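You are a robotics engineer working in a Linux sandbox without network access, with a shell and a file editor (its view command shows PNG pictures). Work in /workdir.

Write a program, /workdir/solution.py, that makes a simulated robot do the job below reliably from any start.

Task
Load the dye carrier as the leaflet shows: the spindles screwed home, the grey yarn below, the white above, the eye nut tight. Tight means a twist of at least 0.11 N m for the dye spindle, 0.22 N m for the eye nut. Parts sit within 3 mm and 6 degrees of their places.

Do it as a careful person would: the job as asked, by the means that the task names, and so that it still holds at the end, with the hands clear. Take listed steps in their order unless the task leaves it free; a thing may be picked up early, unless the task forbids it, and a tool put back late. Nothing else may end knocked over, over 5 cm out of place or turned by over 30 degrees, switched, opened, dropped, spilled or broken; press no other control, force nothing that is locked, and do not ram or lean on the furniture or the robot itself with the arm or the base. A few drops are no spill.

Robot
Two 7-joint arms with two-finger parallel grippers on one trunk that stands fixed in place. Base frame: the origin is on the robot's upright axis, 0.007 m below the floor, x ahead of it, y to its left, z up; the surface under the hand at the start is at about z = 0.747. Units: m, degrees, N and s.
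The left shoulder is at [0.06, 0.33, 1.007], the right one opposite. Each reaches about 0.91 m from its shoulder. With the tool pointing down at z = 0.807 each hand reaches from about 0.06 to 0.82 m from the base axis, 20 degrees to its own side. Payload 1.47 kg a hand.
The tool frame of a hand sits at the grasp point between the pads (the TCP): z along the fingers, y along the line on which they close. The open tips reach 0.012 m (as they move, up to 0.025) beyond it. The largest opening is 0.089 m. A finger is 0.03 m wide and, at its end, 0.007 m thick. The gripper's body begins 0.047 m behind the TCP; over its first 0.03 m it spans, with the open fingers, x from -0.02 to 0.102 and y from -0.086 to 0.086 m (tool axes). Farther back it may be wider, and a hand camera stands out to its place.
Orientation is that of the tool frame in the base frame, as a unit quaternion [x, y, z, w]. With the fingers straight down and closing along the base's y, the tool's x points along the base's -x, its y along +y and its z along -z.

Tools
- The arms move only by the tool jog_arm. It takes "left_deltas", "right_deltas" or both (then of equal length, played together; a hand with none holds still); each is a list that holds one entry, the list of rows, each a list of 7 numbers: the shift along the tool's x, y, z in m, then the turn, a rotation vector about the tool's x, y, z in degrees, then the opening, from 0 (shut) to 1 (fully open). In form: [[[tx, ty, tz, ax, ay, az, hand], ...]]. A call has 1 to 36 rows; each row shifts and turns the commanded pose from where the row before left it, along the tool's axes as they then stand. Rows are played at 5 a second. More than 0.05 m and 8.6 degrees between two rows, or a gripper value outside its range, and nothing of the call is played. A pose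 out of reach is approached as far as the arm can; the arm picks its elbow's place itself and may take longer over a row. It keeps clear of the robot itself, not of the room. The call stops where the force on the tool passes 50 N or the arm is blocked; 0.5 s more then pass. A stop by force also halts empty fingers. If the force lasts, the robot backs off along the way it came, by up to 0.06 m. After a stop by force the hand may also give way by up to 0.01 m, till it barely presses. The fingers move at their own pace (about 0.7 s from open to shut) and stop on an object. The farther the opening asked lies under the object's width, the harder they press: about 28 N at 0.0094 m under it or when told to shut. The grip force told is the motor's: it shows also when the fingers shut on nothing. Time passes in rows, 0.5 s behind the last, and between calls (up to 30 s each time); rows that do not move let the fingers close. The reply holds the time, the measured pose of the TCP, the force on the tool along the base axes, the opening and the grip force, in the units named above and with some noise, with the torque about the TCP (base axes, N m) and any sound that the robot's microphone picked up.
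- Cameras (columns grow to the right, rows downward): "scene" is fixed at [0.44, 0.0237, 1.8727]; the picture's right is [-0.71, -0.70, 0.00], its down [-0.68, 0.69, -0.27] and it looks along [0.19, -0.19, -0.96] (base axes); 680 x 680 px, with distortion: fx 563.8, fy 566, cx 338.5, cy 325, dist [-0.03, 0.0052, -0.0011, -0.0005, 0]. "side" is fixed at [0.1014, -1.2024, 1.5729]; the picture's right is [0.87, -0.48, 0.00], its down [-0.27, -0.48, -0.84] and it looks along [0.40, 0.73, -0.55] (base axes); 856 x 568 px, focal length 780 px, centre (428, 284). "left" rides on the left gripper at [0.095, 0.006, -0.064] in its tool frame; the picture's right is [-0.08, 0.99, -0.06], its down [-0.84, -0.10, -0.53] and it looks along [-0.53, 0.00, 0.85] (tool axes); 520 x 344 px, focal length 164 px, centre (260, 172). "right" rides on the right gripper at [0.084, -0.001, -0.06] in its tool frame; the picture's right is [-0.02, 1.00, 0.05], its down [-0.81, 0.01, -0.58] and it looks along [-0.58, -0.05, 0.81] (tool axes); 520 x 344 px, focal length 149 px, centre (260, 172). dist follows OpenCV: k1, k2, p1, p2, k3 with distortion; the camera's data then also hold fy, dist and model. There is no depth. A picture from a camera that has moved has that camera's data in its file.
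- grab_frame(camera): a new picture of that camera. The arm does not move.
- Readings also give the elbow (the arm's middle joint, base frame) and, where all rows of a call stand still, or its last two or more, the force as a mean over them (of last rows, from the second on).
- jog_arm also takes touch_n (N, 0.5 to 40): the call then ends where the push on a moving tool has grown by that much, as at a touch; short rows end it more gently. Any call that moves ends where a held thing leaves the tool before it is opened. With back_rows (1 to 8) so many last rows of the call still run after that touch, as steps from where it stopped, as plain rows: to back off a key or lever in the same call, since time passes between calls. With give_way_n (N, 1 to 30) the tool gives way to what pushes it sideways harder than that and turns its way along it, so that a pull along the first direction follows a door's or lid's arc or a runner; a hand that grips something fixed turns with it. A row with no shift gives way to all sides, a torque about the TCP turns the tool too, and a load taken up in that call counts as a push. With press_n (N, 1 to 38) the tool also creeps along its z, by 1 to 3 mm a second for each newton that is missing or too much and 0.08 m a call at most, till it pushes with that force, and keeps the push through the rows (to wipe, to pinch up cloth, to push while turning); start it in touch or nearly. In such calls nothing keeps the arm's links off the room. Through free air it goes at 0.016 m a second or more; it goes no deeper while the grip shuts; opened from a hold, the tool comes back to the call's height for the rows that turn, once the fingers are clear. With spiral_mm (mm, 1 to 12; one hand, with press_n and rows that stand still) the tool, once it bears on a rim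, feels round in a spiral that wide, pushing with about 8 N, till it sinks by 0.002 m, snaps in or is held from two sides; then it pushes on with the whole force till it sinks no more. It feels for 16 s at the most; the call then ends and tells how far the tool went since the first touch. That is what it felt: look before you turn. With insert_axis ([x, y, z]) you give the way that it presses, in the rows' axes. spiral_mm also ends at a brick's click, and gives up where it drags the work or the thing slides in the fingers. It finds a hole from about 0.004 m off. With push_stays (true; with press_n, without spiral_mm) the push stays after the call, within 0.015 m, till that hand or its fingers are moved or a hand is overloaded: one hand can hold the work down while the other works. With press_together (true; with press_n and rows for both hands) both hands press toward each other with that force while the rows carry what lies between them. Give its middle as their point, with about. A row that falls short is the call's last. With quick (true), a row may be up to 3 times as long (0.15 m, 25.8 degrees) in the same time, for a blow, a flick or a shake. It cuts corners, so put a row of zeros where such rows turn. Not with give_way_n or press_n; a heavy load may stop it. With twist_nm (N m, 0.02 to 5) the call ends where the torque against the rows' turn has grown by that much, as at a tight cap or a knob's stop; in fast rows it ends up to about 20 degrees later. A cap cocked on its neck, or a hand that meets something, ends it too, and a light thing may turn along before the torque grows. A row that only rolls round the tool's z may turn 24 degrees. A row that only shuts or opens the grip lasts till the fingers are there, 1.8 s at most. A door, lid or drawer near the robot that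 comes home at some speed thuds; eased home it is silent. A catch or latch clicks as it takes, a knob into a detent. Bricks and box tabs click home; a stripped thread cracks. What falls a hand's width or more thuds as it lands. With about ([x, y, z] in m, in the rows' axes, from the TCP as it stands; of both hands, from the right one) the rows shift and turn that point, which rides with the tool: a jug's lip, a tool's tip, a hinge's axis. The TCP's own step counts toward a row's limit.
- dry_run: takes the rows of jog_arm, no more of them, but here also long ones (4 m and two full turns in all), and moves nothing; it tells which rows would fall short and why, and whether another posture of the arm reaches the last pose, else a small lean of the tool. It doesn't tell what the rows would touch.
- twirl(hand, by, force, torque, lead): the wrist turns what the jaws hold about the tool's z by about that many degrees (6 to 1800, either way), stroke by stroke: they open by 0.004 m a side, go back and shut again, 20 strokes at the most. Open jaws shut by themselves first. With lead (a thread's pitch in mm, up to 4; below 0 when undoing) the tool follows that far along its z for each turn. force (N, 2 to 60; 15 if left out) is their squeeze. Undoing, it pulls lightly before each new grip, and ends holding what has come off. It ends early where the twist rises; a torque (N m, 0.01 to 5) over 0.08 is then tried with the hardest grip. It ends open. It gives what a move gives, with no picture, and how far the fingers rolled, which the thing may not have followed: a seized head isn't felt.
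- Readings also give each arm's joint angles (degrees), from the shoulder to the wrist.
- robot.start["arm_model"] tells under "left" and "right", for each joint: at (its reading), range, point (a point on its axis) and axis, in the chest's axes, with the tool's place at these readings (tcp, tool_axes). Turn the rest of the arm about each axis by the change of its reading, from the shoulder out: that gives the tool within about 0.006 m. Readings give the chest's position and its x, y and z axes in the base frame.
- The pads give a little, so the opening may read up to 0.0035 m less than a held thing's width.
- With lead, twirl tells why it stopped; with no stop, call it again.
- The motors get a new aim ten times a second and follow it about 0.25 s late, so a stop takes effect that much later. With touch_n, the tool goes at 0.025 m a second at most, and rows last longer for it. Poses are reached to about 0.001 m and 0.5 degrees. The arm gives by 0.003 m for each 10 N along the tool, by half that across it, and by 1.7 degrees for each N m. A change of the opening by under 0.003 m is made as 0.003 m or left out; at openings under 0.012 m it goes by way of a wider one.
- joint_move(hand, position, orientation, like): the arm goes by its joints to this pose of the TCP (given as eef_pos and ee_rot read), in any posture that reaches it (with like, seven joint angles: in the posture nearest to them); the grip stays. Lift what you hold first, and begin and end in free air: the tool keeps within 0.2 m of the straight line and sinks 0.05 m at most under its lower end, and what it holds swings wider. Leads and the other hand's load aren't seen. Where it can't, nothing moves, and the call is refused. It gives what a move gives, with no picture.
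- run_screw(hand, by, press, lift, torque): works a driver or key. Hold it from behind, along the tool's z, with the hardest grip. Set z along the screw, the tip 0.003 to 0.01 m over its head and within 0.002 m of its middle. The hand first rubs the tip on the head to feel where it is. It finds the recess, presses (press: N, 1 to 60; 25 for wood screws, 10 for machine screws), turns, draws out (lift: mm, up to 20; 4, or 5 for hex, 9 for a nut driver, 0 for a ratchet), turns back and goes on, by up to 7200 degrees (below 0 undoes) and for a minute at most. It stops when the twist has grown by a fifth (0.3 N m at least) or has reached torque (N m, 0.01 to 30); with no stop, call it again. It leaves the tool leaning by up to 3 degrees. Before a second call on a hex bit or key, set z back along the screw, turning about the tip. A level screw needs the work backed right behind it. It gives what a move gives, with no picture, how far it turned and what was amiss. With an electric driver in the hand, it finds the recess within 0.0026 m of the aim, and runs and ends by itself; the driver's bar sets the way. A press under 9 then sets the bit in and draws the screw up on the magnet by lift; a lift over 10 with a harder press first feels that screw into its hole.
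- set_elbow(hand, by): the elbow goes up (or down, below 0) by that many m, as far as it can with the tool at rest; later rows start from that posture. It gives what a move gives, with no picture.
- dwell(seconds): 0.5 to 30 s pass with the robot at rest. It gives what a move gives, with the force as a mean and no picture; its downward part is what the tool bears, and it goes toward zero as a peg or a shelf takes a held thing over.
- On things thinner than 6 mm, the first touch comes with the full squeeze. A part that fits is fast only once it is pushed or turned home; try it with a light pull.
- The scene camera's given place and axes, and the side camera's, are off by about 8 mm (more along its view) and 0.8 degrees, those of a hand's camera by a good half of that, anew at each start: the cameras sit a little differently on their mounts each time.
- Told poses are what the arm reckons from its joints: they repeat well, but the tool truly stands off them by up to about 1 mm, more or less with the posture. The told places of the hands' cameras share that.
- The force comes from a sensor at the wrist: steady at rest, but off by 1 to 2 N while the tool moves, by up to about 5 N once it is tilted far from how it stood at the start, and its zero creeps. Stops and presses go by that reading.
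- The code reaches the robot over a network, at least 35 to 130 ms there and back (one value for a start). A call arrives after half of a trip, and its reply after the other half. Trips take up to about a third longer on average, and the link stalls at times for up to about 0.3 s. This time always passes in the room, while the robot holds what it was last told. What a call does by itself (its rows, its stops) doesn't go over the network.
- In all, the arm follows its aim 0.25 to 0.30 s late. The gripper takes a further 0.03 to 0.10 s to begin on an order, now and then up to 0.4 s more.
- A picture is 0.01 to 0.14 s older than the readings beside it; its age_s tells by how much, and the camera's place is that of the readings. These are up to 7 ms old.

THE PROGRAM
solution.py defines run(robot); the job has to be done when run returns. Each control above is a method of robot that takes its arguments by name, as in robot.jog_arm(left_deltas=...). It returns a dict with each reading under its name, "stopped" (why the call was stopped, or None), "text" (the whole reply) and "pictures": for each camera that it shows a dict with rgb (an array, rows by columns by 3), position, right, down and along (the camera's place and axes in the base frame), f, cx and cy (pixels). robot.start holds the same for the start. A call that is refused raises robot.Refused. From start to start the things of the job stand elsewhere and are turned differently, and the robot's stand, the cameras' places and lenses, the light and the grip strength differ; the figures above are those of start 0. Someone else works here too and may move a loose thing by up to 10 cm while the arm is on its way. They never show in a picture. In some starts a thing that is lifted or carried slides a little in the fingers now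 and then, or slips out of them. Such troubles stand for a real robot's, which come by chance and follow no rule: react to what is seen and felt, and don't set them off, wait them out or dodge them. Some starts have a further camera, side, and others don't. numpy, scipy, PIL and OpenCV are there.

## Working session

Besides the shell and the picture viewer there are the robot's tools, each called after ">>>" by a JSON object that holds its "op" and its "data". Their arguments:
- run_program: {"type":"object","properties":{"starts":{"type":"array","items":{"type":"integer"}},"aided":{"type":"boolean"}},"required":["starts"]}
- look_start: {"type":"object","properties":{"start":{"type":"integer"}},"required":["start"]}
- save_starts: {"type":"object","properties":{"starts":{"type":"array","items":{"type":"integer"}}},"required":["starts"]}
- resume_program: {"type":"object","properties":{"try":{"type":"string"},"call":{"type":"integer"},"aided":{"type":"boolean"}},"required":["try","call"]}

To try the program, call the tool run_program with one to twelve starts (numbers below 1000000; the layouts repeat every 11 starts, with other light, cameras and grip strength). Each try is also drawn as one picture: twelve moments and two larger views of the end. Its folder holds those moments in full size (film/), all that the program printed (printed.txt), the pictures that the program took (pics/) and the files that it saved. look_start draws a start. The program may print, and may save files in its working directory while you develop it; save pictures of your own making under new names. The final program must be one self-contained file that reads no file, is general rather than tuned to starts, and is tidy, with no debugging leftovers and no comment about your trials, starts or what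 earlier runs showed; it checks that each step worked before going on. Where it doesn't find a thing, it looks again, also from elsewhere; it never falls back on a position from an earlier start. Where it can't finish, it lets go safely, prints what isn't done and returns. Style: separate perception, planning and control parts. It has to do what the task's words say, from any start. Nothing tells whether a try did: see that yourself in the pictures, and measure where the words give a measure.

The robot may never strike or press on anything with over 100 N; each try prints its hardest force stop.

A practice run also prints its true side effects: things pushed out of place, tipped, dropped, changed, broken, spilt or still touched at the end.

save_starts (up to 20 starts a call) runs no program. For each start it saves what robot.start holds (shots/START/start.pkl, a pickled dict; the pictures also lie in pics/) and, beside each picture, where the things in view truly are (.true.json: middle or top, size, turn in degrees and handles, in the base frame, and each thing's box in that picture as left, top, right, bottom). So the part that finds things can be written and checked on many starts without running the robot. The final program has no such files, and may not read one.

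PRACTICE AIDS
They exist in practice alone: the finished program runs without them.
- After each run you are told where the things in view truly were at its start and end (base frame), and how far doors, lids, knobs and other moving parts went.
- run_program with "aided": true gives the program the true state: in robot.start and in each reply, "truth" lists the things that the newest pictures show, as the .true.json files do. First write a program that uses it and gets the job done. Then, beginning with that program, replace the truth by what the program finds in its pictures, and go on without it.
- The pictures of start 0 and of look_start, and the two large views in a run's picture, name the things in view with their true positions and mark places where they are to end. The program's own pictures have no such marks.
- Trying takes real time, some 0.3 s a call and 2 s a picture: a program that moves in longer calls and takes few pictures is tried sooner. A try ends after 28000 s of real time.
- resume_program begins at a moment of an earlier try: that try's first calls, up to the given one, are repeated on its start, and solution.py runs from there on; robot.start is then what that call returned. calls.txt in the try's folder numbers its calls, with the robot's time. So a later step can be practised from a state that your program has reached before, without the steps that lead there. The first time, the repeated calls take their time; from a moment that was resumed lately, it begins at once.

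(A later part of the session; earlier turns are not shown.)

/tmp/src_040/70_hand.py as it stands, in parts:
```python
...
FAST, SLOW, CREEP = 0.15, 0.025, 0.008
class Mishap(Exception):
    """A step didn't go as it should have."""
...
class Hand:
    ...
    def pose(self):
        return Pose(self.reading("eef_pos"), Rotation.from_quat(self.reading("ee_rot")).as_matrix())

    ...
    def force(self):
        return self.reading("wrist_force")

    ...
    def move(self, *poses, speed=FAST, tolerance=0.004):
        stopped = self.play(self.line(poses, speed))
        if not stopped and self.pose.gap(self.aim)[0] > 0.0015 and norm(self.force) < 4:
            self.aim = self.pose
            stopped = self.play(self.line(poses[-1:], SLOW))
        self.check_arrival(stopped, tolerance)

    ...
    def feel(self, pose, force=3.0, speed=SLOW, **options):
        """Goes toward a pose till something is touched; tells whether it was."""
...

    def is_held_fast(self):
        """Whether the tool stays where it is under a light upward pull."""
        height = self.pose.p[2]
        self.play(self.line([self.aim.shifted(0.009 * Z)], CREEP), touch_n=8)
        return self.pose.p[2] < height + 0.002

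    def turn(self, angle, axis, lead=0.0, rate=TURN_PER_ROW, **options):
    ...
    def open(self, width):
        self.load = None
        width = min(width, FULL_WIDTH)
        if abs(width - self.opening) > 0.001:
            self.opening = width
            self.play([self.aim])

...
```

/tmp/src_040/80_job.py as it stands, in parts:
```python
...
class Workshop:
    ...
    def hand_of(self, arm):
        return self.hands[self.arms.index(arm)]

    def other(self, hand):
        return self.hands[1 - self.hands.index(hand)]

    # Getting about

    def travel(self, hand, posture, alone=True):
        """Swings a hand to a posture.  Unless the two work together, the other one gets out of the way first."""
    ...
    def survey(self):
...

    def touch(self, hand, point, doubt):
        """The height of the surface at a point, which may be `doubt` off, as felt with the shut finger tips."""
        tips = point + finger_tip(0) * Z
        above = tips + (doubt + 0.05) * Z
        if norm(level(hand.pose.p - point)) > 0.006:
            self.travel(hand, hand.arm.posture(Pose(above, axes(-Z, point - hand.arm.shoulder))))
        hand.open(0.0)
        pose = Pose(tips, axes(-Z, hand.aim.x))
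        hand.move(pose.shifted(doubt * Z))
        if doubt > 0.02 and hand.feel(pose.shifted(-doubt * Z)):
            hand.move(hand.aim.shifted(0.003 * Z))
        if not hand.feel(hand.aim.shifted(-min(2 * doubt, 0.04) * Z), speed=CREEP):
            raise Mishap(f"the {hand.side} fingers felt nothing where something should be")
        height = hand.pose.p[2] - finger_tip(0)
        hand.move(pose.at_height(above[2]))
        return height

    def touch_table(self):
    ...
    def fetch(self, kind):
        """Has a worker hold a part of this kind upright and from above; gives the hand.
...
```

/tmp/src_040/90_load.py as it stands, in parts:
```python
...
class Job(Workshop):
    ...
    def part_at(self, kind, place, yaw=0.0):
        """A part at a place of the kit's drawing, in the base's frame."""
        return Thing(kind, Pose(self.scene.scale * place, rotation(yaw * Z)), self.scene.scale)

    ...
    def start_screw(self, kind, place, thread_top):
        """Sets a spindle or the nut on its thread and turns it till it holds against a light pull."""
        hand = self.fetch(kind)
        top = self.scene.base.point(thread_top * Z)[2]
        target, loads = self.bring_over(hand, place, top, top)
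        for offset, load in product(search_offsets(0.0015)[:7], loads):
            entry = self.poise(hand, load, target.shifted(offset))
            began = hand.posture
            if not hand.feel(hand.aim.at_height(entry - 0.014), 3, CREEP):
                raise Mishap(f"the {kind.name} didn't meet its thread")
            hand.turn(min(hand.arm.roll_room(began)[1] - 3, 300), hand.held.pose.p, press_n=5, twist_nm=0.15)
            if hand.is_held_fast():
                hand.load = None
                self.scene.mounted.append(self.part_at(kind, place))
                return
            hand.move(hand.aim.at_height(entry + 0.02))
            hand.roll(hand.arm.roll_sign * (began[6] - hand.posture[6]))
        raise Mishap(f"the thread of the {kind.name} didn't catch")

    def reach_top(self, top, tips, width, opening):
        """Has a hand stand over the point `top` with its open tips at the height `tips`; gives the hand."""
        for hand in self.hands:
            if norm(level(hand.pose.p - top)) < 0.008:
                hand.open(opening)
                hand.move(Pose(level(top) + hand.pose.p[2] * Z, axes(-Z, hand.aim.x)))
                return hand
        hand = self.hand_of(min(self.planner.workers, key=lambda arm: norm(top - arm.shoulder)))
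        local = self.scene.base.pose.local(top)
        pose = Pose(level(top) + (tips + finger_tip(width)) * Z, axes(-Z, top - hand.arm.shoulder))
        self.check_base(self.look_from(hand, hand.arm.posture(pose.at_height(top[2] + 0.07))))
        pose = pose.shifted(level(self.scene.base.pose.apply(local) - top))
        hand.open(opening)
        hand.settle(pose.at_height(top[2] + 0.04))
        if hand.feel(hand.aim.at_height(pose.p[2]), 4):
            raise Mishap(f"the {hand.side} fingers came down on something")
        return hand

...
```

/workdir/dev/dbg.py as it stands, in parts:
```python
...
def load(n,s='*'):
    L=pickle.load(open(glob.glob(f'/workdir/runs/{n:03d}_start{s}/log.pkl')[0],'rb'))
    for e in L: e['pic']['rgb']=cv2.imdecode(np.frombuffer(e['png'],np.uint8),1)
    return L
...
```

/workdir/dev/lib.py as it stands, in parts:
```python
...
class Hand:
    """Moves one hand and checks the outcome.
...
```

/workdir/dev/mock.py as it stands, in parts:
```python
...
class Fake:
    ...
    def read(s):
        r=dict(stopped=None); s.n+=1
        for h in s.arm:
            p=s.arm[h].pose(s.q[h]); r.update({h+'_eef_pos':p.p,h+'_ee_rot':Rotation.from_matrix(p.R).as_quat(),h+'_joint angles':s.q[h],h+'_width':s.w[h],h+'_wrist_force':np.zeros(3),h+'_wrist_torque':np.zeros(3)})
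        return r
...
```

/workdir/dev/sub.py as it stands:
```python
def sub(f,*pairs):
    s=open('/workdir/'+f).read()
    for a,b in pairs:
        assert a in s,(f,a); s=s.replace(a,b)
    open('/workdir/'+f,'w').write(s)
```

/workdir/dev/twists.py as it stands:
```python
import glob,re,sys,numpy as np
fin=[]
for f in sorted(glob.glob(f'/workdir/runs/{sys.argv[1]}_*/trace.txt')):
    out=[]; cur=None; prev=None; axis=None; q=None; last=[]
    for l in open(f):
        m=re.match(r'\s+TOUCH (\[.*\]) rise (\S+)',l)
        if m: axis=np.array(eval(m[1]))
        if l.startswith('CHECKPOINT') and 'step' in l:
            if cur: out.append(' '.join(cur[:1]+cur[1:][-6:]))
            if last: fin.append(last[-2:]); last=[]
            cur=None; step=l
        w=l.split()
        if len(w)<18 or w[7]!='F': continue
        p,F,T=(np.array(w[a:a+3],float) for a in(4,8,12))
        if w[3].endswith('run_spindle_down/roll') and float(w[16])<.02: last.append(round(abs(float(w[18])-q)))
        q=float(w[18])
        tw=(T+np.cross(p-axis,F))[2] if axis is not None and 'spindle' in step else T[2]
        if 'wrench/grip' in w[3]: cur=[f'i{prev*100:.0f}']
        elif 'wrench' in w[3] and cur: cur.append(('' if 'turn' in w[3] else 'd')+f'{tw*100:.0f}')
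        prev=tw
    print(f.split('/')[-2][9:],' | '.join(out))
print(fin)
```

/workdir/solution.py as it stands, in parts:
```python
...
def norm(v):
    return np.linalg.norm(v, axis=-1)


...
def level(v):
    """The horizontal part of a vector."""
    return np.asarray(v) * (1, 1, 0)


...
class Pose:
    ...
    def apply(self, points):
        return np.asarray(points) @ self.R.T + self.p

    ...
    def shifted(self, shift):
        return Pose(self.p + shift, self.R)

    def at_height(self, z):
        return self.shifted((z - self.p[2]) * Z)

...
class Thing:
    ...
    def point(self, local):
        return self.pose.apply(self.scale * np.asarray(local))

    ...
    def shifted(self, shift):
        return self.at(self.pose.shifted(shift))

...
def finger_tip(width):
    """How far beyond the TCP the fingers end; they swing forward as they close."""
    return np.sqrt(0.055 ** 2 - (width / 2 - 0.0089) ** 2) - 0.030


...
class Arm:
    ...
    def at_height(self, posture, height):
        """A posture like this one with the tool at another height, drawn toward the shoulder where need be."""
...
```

```bash
cd /workdir && sed -n '/^class Shape/,$p' src/20_shapes.py
```

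```text
class Shape:
    """Solids joined into one body.  Where the solids of a `flat` one run into each other, no edge shows."""

    def __init__(self, *solids, flat=False):
        self.solids, self.flat = solids, flat
        self.hulls = np.array([hull for solid in solids for hull in solid.hulls])
        self.skin = np.vstack([solid.skin for solid in solids])
        self.height = self.skin[:, 2].max()
        self.radius = norm(self.skin[:, :2]).max()
        self.middle = self.height / 2 * Z

    def outline(self, eye):
        points, tangents = map(np.vstack, zip(*(edge for solid in self.solids for edge in solid.outline(eye))))
        if self.flat:
            shows = heights_over(self.hulls, level(points) + self.middle).max(2).min(1) > -0.0003
            return points[shows], tangents[shows]
        return points, tangents


def heights_over(hulls, points):
    """The signed distance of each point from each plane of each hull."""
    planes = hulls.reshape(-1, 4)
    return (points @ planes[:, :3].T + planes[:, 3]).reshape(len(points), *hulls.shape[:2])


def placed_hulls(hulls, pose, scale=1.0, grown=0.0):
    normals = hulls[..., :3] @ pose.R.T
    return np.concatenate([normals, (scale * hulls[..., 3] - normals @ pose.p - grown)[..., None]], -1)


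def hidden(points, eye, hulls):
    """Which points have one of the hulls between them and the eye."""
    near = heights_over(hulls, points).astype(np.float32)
    slope = heights_over(hulls, eye[None]).astype(np.float32) - near
    with np.errstate(divide="ignore", invalid="ignore"):
        crossing = -near / slope
    enter = np.where(slope < 0, crossing, 0).max(2, initial=0)
    leave = np.where(slope >= 0, crossing, 1).min(2, initial=1)
    return np.any(enter < leave, axis=1)


@dataclass(frozen=True, eq=False)
class Kind:
    """A kind of thing.  Its frame has z up as it is mounted, and the origin in the middle of its underside.

    `rests` lists the ways in which it may lie: the tilt of its z, and the bearings that look different.
    """
    name: str
    count: int
    colour: str
    shape: Shape
    rests: tuple = ((0, (0,)),)

    def attitudes(self):
        return [rotation(yaw * Z) @ rotation(tilt * X) for tilt, yaws in self.rests for yaw in yaws]


# The kit's proportions.  Its true size is found at each start, as a scale common to all parts.
PLATE_RADIUS, PLATE_TOP = 0.095, 0.012
SEAT_CIRCLE, BOSS_RADIUS, BOSS_TOP = 0.062, 0.015, 0.026
POST_RADIUS, POST_SHOULDER, POST_TOP = 0.009, 0.1535, 0.1804
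STUD_RADIUS, STUD_LENGTH = 0.005, 0.010
COLLAR_RADIUS, COLLAR_TOP = 0.016, 0.022
ROD_RADIUS, SPINDLE_LENGTH = 0.008, 0.150
NUT_RADIUS, NUT_BODY, EYE_RADIUS, EYE_WIRE, EYE_HEIGHT = 0.015, 0.016, 0.016, 0.004, 0.0352
STAR_ARM, STAR_THICKNESS, BLOCK_TOP = 0.009, 0.005, 0.0148
SEAT_BEARINGS = (0, 120, 240)
SEATS = SEAT_CIRCLE * heading(np.array(SEAT_BEARINGS))
SPINDLE_FOOT = BOSS_TOP - STUD_LENGTH
THREAD_PITCH = 0.0015


def spindle_solids(at):
    return (Drum(STUD_RADIUS, 0, STUD_LENGTH, at=at), Drum(COLLAR_RADIUS, STUD_LENGTH, COLLAR_TOP, at=at),
            Drum(ROD_RADIUS, COLLAR_TOP, 0.146, at=at), Drum(ROD_RADIUS, 0.146, SPINDLE_LENGTH, 0.0055, at=at))


PACKAGE = Shape(Drum(0.0268, 0.002, 0.0437), Drum(0.0115, 0, 0.046, circles=(0.0088,)))
PACKAGE_RESTS = ((0, (0,)), (90, range(0, 180, 12)))
BASE = Kind("carrier base", 1, "steel",
            Shape(Drum(PLATE_RADIUS, 0, PLATE_TOP), Drum(POST_RADIUS, PLATE_TOP, POST_SHOULDER),
                  Drum(STUD_RADIUS, POST_SHOULDER, POST_TOP),
                  *(Drum(BOSS_RADIUS, PLATE_TOP, BOSS_TOP, circles=(0.0065,), at=seat) for seat in SEATS)),
            ((0, range(0, 120, 4)),))
SPINDLE = Kind("dye spindle", 3, "polished", Shape(*spindle_solids((0, 0, 0))), ((94, range(0, 360, 3)),))
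SEATED_SPINDLES = [spindle_solids(seat + SPINDLE_FOOT * Z) for seat in SEATS]
CARRIERS = [replace(BASE, shape=Shape(*sum(SEATED_SPINDLES[:count], BASE.shape.solids))) for count in range(4)]
POST_AND_BOSSES = replace(BASE, shape=Shape(*BASE.shape.solids[1:]))
GREY = Kind("grey package", 3, "grey", PACKAGE, PACKAGE_RESTS)
SPACER = Kind("package spacer", 3, "orange", Shape(Drum(0.024, 0, 0.009, circles=(0.0088,))))
WHITE = Kind("white package", 3, "white", PACKAGE, PACKAGE_RESTS)
CONE = Kind("sealing cone", 3, "black", Shape(Drum(0.022, 0, 0.007), Drum(0.022, 0.007, 0.013, 0.013, (0.0088,))))
STAR = Kind("star plate", 1, "steel",
            Shape(Drum(0.018, 0, STAR_THICKNESS, circles=(0.006,)),
                  *(Drum(0.016, 0, STAR_THICKNESS, circles=(0.0095,), at=seat) for seat in SEATS),
                  *(Box((0.012, -STAR_ARM, 0), (0.051, STAR_ARM, STAR_THICKNESS), yaw) for yaw in SEAT_BEARINGS),
                  flat=True),
            ((0, range(0, 120, 3)),))
WASHER = Kind("thick washer", 1, "yellow", Shape(Drum(0.015, 0, 0.008, circles=(0.006,))))
NUT = Kind("eye nut", 1, "polished",
           Shape(Drum(NUT_RADIUS, 0, NUT_BODY, circles=(0.006,)), Loop(EYE_RADIUS, EYE_WIRE, EYE_HEIGHT)),
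           ((103, range(0, 360, 12)), (0, range(0, 180, 15))))
RACK = Kind("rack", 1, "wood",
            Shape(Box((-0.088, -0.028, 0), (0.088, 0.028, 0.018)),
                  *(Drum(0.0055, 0.0175, 0.018, at=(x, 0, 0)) for x in (-0.062, 0, 0.062))),
            ((0, range(0, 180, 3)),))
BLOCK = Kind("block", 1, "wood", Shape(Drum(0.0385, 0, BLOCK_TOP)))
LEAFLET = Kind("leaflet", 1, "print", Shape(Box((-0.225, -0.001, 0), (0.225, 0.001, 0.32), step=0.01)),
               ((30, range(60, 121, 2)),))


@dataclass(eq=False)
class Thing:
    """One thing at its place.  `score`, from 0 to 1, tells how well it matched the last picture."""
    kind: Kind
    pose: Pose
    scale: float
    score: float = 0.0

    def point(self, local):
        return self.pose.apply(self.scale * np.asarray(local))

    def at(self, pose):
        return replace(self, pose=pose)

    def shifted(self, shift):
        return self.at(self.pose.shifted(shift))

    def turned(self, R):
        return self.at(self.pose.turned(R, self.middle))

    def resting_on(self, z):
        return self.shifted((z - self.foot) * Z)

    def is_near(self, other, margin=0.0):
        return norm(self.middle - other.middle) < self.extent + other.extent + margin

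    def hulls(self, grown=0.0):
        return placed_hulls(self.kind.shape.hulls, self.pose, self.scale, grown)

    @property
    def stands(self):
        """Whether it is the way up in which it is mounted."""
        return self.pose.z[2] > 0.7

    @property
    def propping(self):
        """By what angle it is off its nearest way of lying on a bare table."""
        return min(abs(angle_between(self.pose.z, Z) - tilt) for tilt, _ in self.kind.rests)

    @property
    def middle(self):
        return self.point(self.kind.shape.middle)

    @property
    def skin(self):
        return self.point(self.kind.shape.skin)

    @property
    def foot(self):
        return self.skin[:, 2].min()

    @property
    def height(self):
        return self.scale * self.kind.shape.height

    @property
    def radius(self):
        return self.scale * self.kind.shape.radius

    @property
    def extent(self):
        """The radius of a ball round its middle that holds all of it."""
        return np.hypot(self.radius, self.height / 2)
```

```bash
cd /workdir && cat go && python - <<'P'
exec(open('dev/sub.py').read())
sub('src/70_hand.py',('''    def is_held_fast(self):
        """Whether the tool stays where it is under a light upward pull."""
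''','''    def is_held_fast(self, idle):
        """Whether the load resists a light upward pull, even if the pads slide.  `idle` is the force in free air."""
'''),('''        return self.pose.p[2] < height + 0.002
''','''        return self.pose.p[2] < height + 0.002 or self.force[2] < idle[2] - 2.5
'''))
sub('src/80_job.py',('''    def touch(self, hand, point, doubt):
        """The height of the surface at a point, which may be `doubt` off, as felt with the shut finger tips."""
''','''    def probe(self, hand, point, doubt):
        """The height at which the shut finger tips feel something, up to `doubt` off a point, or None if they don't."""
'''),('''        if not hand.feel(hand.aim.shifted(-min(2 * doubt, 0.04) * Z), speed=CREEP):
            raise Mishap(f"the {hand.side} fingers felt nothing where something should be")
        height = hand.pose.p[2] - finger_tip(0)
        hand.move(pose.at_height(above[2]))
        return height
''','''        felt = hand.feel(hand.aim.shifted(-min(2 * doubt, 0.04) * Z), speed=CREEP)
        height = hand.pose.p[2] - finger_tip(0)
        hand.move(pose.at_height(above[2]))
        return height if felt else None

    def touch(self, hand, point, doubt):
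        """The height of a surface that has to be there."""
        height = self.probe(hand, point, doubt)
        if height is None:
            raise Mishap(f"the {hand.side} fingers felt nothing where something should be")
        return height
'''),('''    def other(self, hand):
        return self.hands[1 - self.hands.index(hand)]
''','''    def other(self, hand):
        return self.hands[1 - self.hands.index(hand)]

    def nearest_worker(self, point):
        return self.hand_of(min(self.planner.workers, key=lambda arm: norm(point - arm.shoulder)))
'''))
sub('src/90_load.py',('''        """Sets a spindle or the nut on its thread and turns it till it holds against a light pull."""
        hand = self.fetch(kind)
        top = self.scene.base.point(thread_top * Z)[2]
''','''        """Sees to it that a spindle or the nut stands on its thread.  After a mishap it may be there already."""
        part = self.part_at(kind, place)
        stayed = self.has_stayed(part)
        if not stayed:
            self.catch_thread(self.fetch(kind), place, thread_top)
        self.scene.mounted.append(part)
        if stayed:
            self.survey()

    def has_stayed(self, part):
        """Whether a part that was let go over its thread is felt to stand there."""
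        top = self.scene.base.pose.apply(part.pose.p + (part.height + 0.007) * Z)
        if norm(level(self.place_of_trouble - top)) > 0.03:
            return False
        return self.probe(self.nearest_worker(top), top, 0.014) is not None

    def catch_thread(self, hand, place, thread_top):
        """Sets the held part on its thread and turns it till it holds against a light pull."""
        kind, top = hand.load.kind, self.scene.base.point(thread_top * Z)[2]
'''),('''            began = hand.posture
            if not hand.feel(hand.aim.at_height(entry - 0.014), 3, CREEP):''','''            began, idle = hand.posture, hand.force
            if not hand.feel(hand.aim.at_height(entry - 0.014), 3, CREEP):'''),
('''            if hand.is_held_fast():
                hand.load = None
                self.scene.mounted.append(self.part_at(kind, place))
''','''            if hand.is_held_fast(idle):
                hand.load = None
'''),('''        hand = self.hand_of(min(self.planner.workers, key=lambda arm: norm(top - arm.shoulder)))
''','''        hand = self.nearest_worker(top)
'''))
P
./build.sh; awk 'length>120' solution.py; grep -h "CHECKPOINT.*start_screw" runs/040_start58/trace.txt runs/040_start59/trace.txt
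```

```text
#!/bin/bash
# go "python options" : dev build
cd /workdir; echo "$1" > /tmp/o.py; ./build.sh dev/spy.py /tmp/o.py && python3 -m py_compile solution.py
CHECKPOINT 66 step 2 start_screw dye spindle
CHECKPOINT 156 step 5 start_screw dye spindle
CHECKPOINT 244 step 8 start_screw dye spindle
CHECKPOINT 707 step 25 start_screw eye nut
CHECKPOINT 56 step 2 start_screw dye spindle
CHECKPOINT 156 step 5 start_screw dye spindle
CHECKPOINT 271 step 8 start_screw dye spindle
CHECKPOINT 764 step 25 start_screw eye nut
```

View /workdir/runs/041_start1100/film.png

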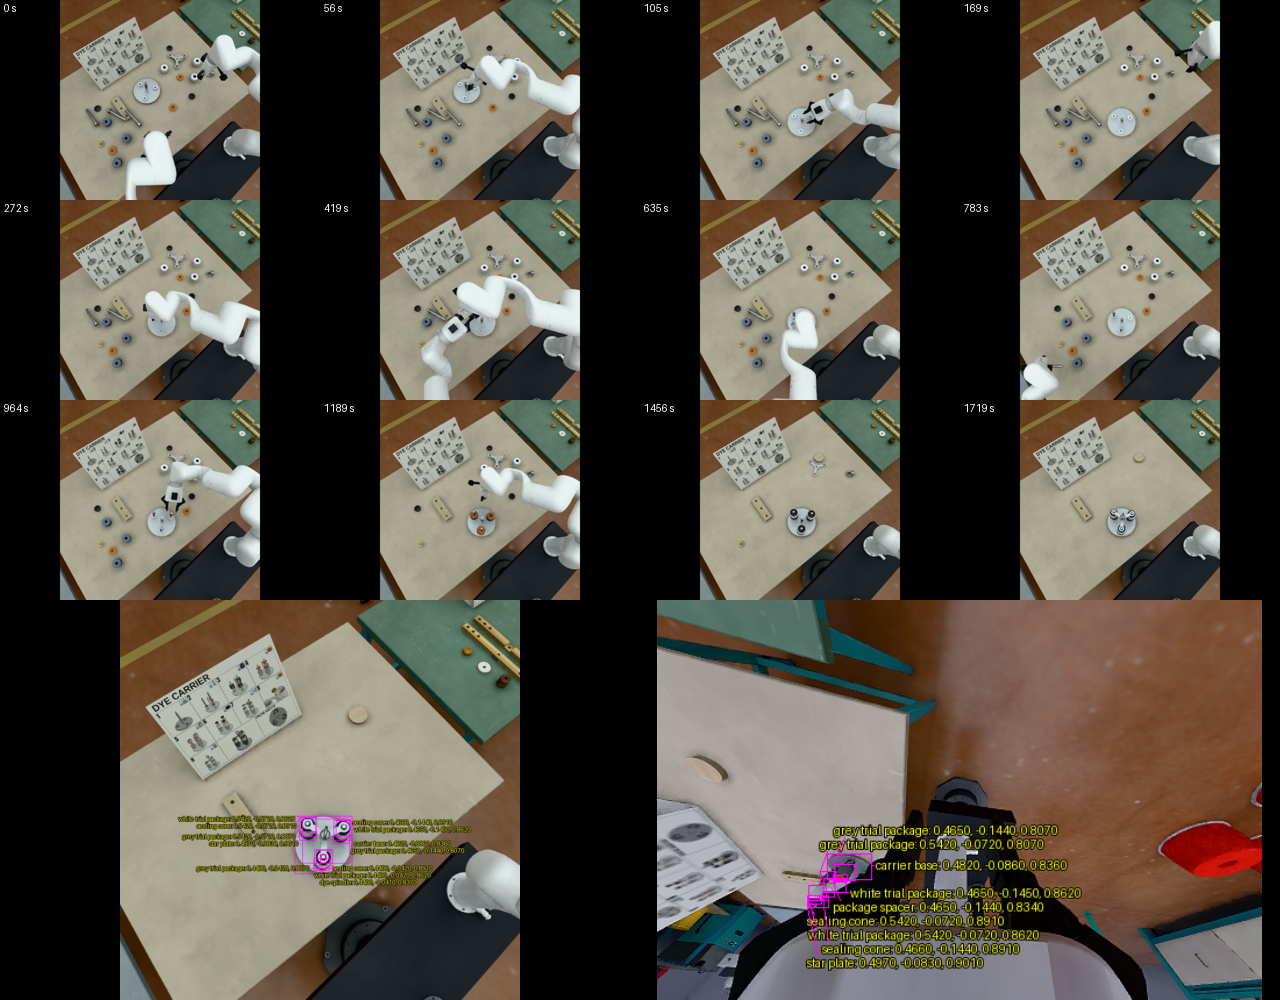

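```bash
cd /workdir && cat > dev/hook_drop.py <<'P'
_tn=Hand.turn; _N=[0]
def _tn2(self,*a,**k):
    if 'press_n' in k and _N[0]<1:
        _N[0]+=1; self.open(self.width+.012); raise Mishap('dev: let go on the thread')
    return _tn(self,*a,**k)
Hand.turn=_tn2
P
./go "MAX_MISHAPS=5; STOP_AT=5; RESUME=('040_start59',56)
$(cat dev/hook_drop.py)"
```

```text
(no output)
```

>>> {"op": "resume_program", "data": {"try": "040_start59", "call": 56, "aided": true}}

```text
start 59: the program ran to its end; ended at 341 s after 111 calls; force stops 0; side effects: none; picture: runs/043_start59/film.png
truly, at the start (base frame, m): carrier base middle [0.511, -0.063, 0.834], turned -97.0 degrees; grey trial package middle [0.724, 0.553, 0.77], turned -179.0 degrees; white trial package middle [0.35, -0.134, 0.77], turned -162.0 degrees; package spacer middle [0.521, -0.246, 0.753], turned 72.0 degrees; sealing cone middle [0.736, 0.429, 0.755], turned 51.0 degrees; grey trial package middle [0.356, -0.335, 0.77], turned 34.0 degrees; white trial package middle [0.557, 0.352, 0.77], turned -71.0 degrees; package spacer middle [0.542, 0.517, 0.753], turned 59.0 degrees; sealing cone middle [0.608, -0.218, 0.755], turned 108.0 degrees; grey trial package middle [0.728, 0.308, 0.77], turned 70.0 degrees; white trial package middle [0.723, -0.043, 0.77], turned 58.0 degrees; package spacer middle [0.721, -0.182, 0.753], turned -165.0 degrees; sealing cone middle [0.817, 0.068, 0.755], turned 18.0 degrees; star plate middle [0.714, -0.341, 0.765], turned -91.0 degrees; thick washer middle [0.887, 0.245, 0.752], turned 103.0 degrees; dye spindle middle [0.565, 0.118, 0.76], turned -77.0 degrees
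truly, at the end (base frame, m): carrier base middle [0.511, -0.063, 0.834], turned -97.0 degrees; grey trial package middle [0.724, 0.553, 0.77], turned -179.0 degrees; white trial package middle [0.35, -0.134, 0.77], turned -162.0 degrees; package spacer middle [0.521, -0.246, 0.753], turned 72.0 degrees; sealing cone middle [0.736, 0.429, 0.755], turned 51.0 degrees; grey trial package middle [0.356, -0.335, 0.77], turned 34.0 degrees; white trial package middle [0.557, 0.352, 0.77], turned -71.0 degrees; package spacer middle [0.542, 0.517, 0.753], turned 59.0 degrees; sealing cone middle [0.608, -0.218, 0.755], turned 108.0 degrees; grey trial package middle [0.728, 0.308, 0.77], turned 70.0 degrees; white trial package middle [0.723, -0.043, 0.77], turned 58.0 degrees; package spacer middle [0.721, -0.182, 0.753], turned -165.0 degrees; sealing cone middle [0.817, 0.068, 0.755], turned 18.0 degrees; star plate middle [0.714, -0.341, 0.765], turned -91.0 degrees; thick washer middle [0.887, 0.245, 0.752], turned 103.0 degrees; dye spindle middle [0.565, 0.118, 0.76], turned -77.0 degrees
Trouble: dev: let go on the thread.
                                      ^^^^^^^^^^^^^^^^^^^^^^^^^^^^^
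SystemError: dev stop
```

```bash
cd /workdir && ./tm 43 59 75 125 | grep -v "run_spindle_down/\(roll\|open\)" | head -60; grep TOUCH runs/043*/trace.txt | grep rise
```

```text
75 150.3 l pass_over/grip/shuts_on 0.3996 0.1274 1.0265 F -1.5 -2.5 1.8 w 0.0148 q7 -152.1 
76 151.3 r fetch/pass_over/open 0.4008 0.1023 0.9489 F -0.2 3.2 1.4 w 0.0353 q7 25.1 
77 152.5 r fetch/pass_over/move 0.3993 0.0419 0.949 F -0.3 3.2 1.1 w 0.0353 q7 25.4 
81 PIC 2 left pass_over/note_load/look
   LOAD dye spindle d [-1.4, -0.0, 2.0] rot 1.7 sc=0.91
84 PIC 3 left catch_thread/bring_over/look
   LOAD dye spindle d [-0.3, 0.0, 0.0] rot 0.3 sc=0.88
   BASE True  m=[0.5106, -0.0647, 0.8342] yaw=113.2  sc=0.93 moved [0.1, -1.4, 0.0]
85 167.7 l catch_thread/poise/move 0.4882 -0.011 0.9183 F 0.0 0.3 -0.1 w 0.0148 q7 160.9 
86 168.5 l poise/settle/move 0.4877 -0.0106 0.9091 F -0.2 -0.2 0.2 w 0.0148 q7 160.8 
87 170.3 l start_screw/catch_thread/feel 0.4876 -0.0096 0.9015 F -0.4 0.7 0.0 w 0.0148 q7 160.8  ST 6: TOUCH
88 171.4 l catch_thread/_tn2/open 0.4879 -0.0111 0.9014 F -0.1 0.3 0.2 w 0.0272 q7 160.9 
MISHAP dev: let go on the thread
93 PIC 4 scene _ps2/survey
96 201.1 r has_stayed/probe/open 0.4874 -0.0104 1.0014 F 0.2 -0.6 0.0 w 0.0 q7 0.3 
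97 202.2 r has_stayed/probe/move 0.4869 -0.0109 0.9514 F 0.4 -0.5 0.1 w 0.0 q7 0.4 
98 204.9 r has_stayed/probe/feel 0.4878 -0.0104 0.939 F -0.1 -0.8 0.4 w 0.0 q7 0.4  ST 11: TOUCH
99 206.1 r has_stayed/probe/move 0.4873 -0.0104 1.0012 F 0.2 -0.6 0.1 w 0.0 q7 0.4 
102 PIC 5 scene start_screw/survey
CHECKPOINT 102 step 3 run_spindle_down 
106 PIC 6 right reach_top/look_from/look
   BASE True  m=[0.5102, -0.0642, 0.8342] yaw=113.5  sc=0.88 moved [-0.3, 0.5, 0.0]
107 232.1 r run_spindle_down/reach_top/open 0.4874 -0.0108 0.9761 F -0.1 -0.2 0.3 w 0.0269 q7 0.3 
108 233.1 r reach_top/settle/move 0.487 -0.0102 0.9459 F 0.0 -0.5 0.3 w 0.0269 q7 0.5 
109 235.7 r run_spindle_down/reach_top/feel 0.4867 -0.0101 0.8986 F 0.1 -0.6 0.1 w 0.0269 q7 0.7 
111 239.2 r run_spindle_down/grip/shuts_on 0.4863 -0.0099 0.899 F -2.2 0.6 0.1 w 0.0151 q7 -161.5 
115 248.3 r run_spindle_down/grip/shuts_on 0.487 -0.0096 0.8976 F 0.1 0.3 0.0 w 0.0148 q7 -157.3 
119 257.6 r run_spindle_down/grip/shuts_on 0.4865 -0.0095 0.8965 F -0.6 1.2 -0.1 w 0.0151 q7 -156.8 
123 266.5 r run_spindle_down/grip/shuts_on 0.4866 -0.0096 0.8946 F -0.5 1.7 0.0 w 0.0151 q7 -156.6 
   TOUCH [0.4875, -0.0107, 0.906] rise 0.2
```

```bash
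cd /workdir && ./go "MAX_MISHAPS=5; RESUME=('040_start58',707)
$(cat dev/hook_drop.py)"
```

```text
(no output)
```

>>> {"op": "resume_program", "data": {"try": "040_start58", "call": 707, "aided": true}}

```text
start 58: the program ran to its end; ended at 1521 s after 128 calls; force stops 0; side effects: none; picture: runs/044_start58/film.png
truly, at the start (base frame, m): carrier base middle [0.65, 0.069, 0.822], turned -84.0 degrees; grey trial package middle [0.796, 0.371, 0.757], turned 17.0 degrees; white trial package middle [0.67, -0.073, 0.757], turned -1.0 degrees; package spacer middle [0.541, 0.46, 0.74], turned -104.0 degrees; sealing cone middle [0.532, -0.136, 0.742], turned -12.0 degrees; grey trial package middle [0.742, -0.112, 0.757], turned 103.0 degrees; white trial package middle [0.782, 0.072, 0.757], turned -146.0 degrees; package spacer middle [0.546, -0.054, 0.74], turned -77.0 degrees; sealing cone middle [0.615, -0.341, 0.742], turned -57.0 degrees; grey trial package middle [0.427, 0.221, 0.757], turned 167.0 degrees; white trial package middle [0.503, 0.277, 0.757], turned 145.0 degrees; package spacer middle [0.779, 0.161, 0.74], turned -62.0 degrees; sealing cone middle [0.642, -0.453, 0.742], turned -26.0 degrees; star plate middle [0.753, -0.323, 0.752], turned -83.0 degrees; thick washer middle [0.596, 0.325, 0.739], turned 109.0 degrees; dye spindle middle [0.584, 0.464, 0.747], turned -166.0 degrees
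truly, at the end (base frame, m): carrier base middle [0.488, 0.07, 0.822], turned -80.0 degrees; grey trial package middle [0.467, 0.014, 0.794], turned -64.0 degrees; white trial package middle [0.449, 0.115, 0.846], turned 70.0 degrees; package spacer middle [0.546, 0.081, 0.82], turned -151.0 degrees; sealing cone middle [0.546, 0.081, 0.875], turned 9.0 degrees; grey trial package middle [0.449, 0.115, 0.794], turned -180.0 degrees; white trial package middle [0.467, 0.015, 0.846], turned 159.0 degrees; package spacer middle [0.45, 0.115, 0.82], turned -14.0 degrees; sealing cone middle [0.449, 0.115, 0.875], turned 33.0 degrees; grey trial package middle [0.546, 0.08, 0.794], turned -164.0 degrees; white trial package middle [0.546, 0.081, 0.846], turned 126.0 degrees; package spacer middle [0.467, 0.014, 0.82], turned -124.0 degrees; sealing cone middle [0.468, 0.015, 0.875], turned 75.0 degrees; star plate middle [0.502, 0.073, 0.884], turned -80.0 degrees; thick washer middle [0.488, 0.07, 0.89], turned 96.0 degrees; dye spindle middle [0.467, 0.014, 0.823], turned -155.0 degrees
Trouble: dev: let go on the thread.
The carrier is loaded.
```

```bash
cd /workdir && ./tm 44 58 730 770 | head -40; grep TOUCH runs/044*/trace.txt | grep rise; python dev/twists.py 044
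```

```text
731 PIC 2 left pass_over/note_load/look
   LOAD eye nut d [0.7, -0.0, 0.8] rot -1.7 sc=0.78
733 PIC 3 left catch_thread/bring_over/look
   LOAD eye nut d [-0.5, 0.0, 0.1] rot 0.2 sc=0.77
   BASE True  m=[0.488, 0.0696, 0.8216] yaw=10.3  sc=0.74 moved [0.4, -1.4, 0.0]
734 1341.6 l catch_thread/poise/move 0.4877 0.0697 0.9705 F 0.1 -0.3 -0.9 w 0.0084 q7 161.1 
735 1342.5 l poise/settle/move 0.4885 0.0694 0.9607 F 0.3 -0.1 -1.0 w 0.0084 q7 161.0 
736 1345.3 l start_screw/catch_thread/feel 0.4882 0.0692 0.9467 F 0.4 -0.7 -2.1 w 0.0084 q7 161.0  ST 11: TOUCH
737 1346.3 l catch_thread/_tn2/open 0.4881 0.0699 0.9474 F 0.3 -0.4 0.2 w 0.0201 q7 160.9 
MISHAP dev: let go on the thread
742 PIC 4 scene _ps2/survey
745 1367.6 l has_stayed/probe/open 0.4885 0.0698 1.042 F 0.4 0.0 -0.1 w 0.0 q7 0.0 
746 1368.7 l has_stayed/probe/move 0.4883 0.0707 0.9926 F 0.5 -0.2 0.5 w 0.0 q7 0.0 
747 1371.6 l has_stayed/probe/feel 0.4886 0.0702 0.9779 F 0.0 0.1 0.4 w 0.0 q7 0.0  ST 11: TOUCH
748 1373.0 l has_stayed/probe/move 0.4887 0.0703 1.0426 F 0.1 -0.3 -0.1 w 0.0 q7 0.0 
751 PIC 5 scene start_screw/survey
CHECKPOINT 751 step 26 tighten_nut 
755 PIC 6 left reach_top/look_from/look
   BASE True  m=[0.488, 0.0706, 0.8216] yaw=10.7  sc=0.90 moved [0.0, 1.0, 0.0]
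756 1387.8 l tighten_nut/reach_top/open 0.4878 0.0699 1.0322 F 0.2 -0.3 -0.1 w 0.0486 q7 0.2 
757 1389.7 l reach_top/settle/move 0.4884 0.0711 1.0023 F 0.4 -0.3 0.2 w 0.0486 q7 0.1 
758 1390.5 l tighten_nut/reach_top/settle 0.4877 0.0704 1.0022 F 0.2 -0.1 0.1 w 0.0486 q7 0.2 
759 1393.4 l tighten_nut/reach_top/feel 0.4879 0.0701 0.9478 F 0.3 -0.2 0.0 w 0.0486 q7 0.4 
760 1394.7 l tighten_nut/take_eye/shuts_on 0.4879 0.0695 0.9475 F 1.3 -1.4 -0.1 w 0.016 q7 -0.9 
761 1396.0 l tighten_nut/take_eye/open 0.4883 0.0703 0.9482 F 0.3 -0.5 0.1 w 0.0483 q7 0.6 
762 1397.3 l take_eye/face_anew/roll 0.4878 0.0704 0.9483 F 0.5 -0.3 0.2 w 0.0483 q7 -59.6 
763 1398.5 l tighten_nut/take_eye/shuts_on 0.4877 0.069 0.9488 F 1.1 -3.0 0.3 w 0.0087 q7 -59.6 
764 1402.4 l tighten_nut/roll 0.4871 0.07 0.9485 F -2.2 -1.2 2.4 w 0.0084 q7 -168.0 
765 1403.7 l tighten_nut/open 0.4881 0.0706 0.9473 F 0.4 -0.3 0.0 w 0.0479 q7 -168.2 
766 1406.0 l tighten_nut/roll 0.4882 0.0706 0.9474 F 0.0 -0.2 0.2 w 0.0479 q7 11.4 
767 1407.3 l tighten_nut/take_eye/shuts_on 0.488 0.0696 0.9478 F 1.4 -1.4 0.2 w 0.0087 q7 11.4 
768 1412.3 l tighten_nut/roll 0.4875 0.0698 0.9471 F -2.3 -1.8 0.5 w 0.0084 q7 -168.4 
769 1413.5 l tighten_nut/open 0.4878 0.0703 0.9469 F 0.3 -0.2 0.3 w 0.0479 q7 -168.7 
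770 1415.8 l tighten_nut/roll 0.4877 0.0698 0.947 F 0.2 -0.3 0.1 w 0.0479 q7 11.3 
   TOUCH [0.488, 0.0696, 0.9472] rise 1.3
58 i0 48 d30 52 d32 50 d35
[]
```

```bash
cd /workdir && cp -r src /tmp/src_045 && ./go "MAX_MISHAPS=14"
```

```text
(no output)
```

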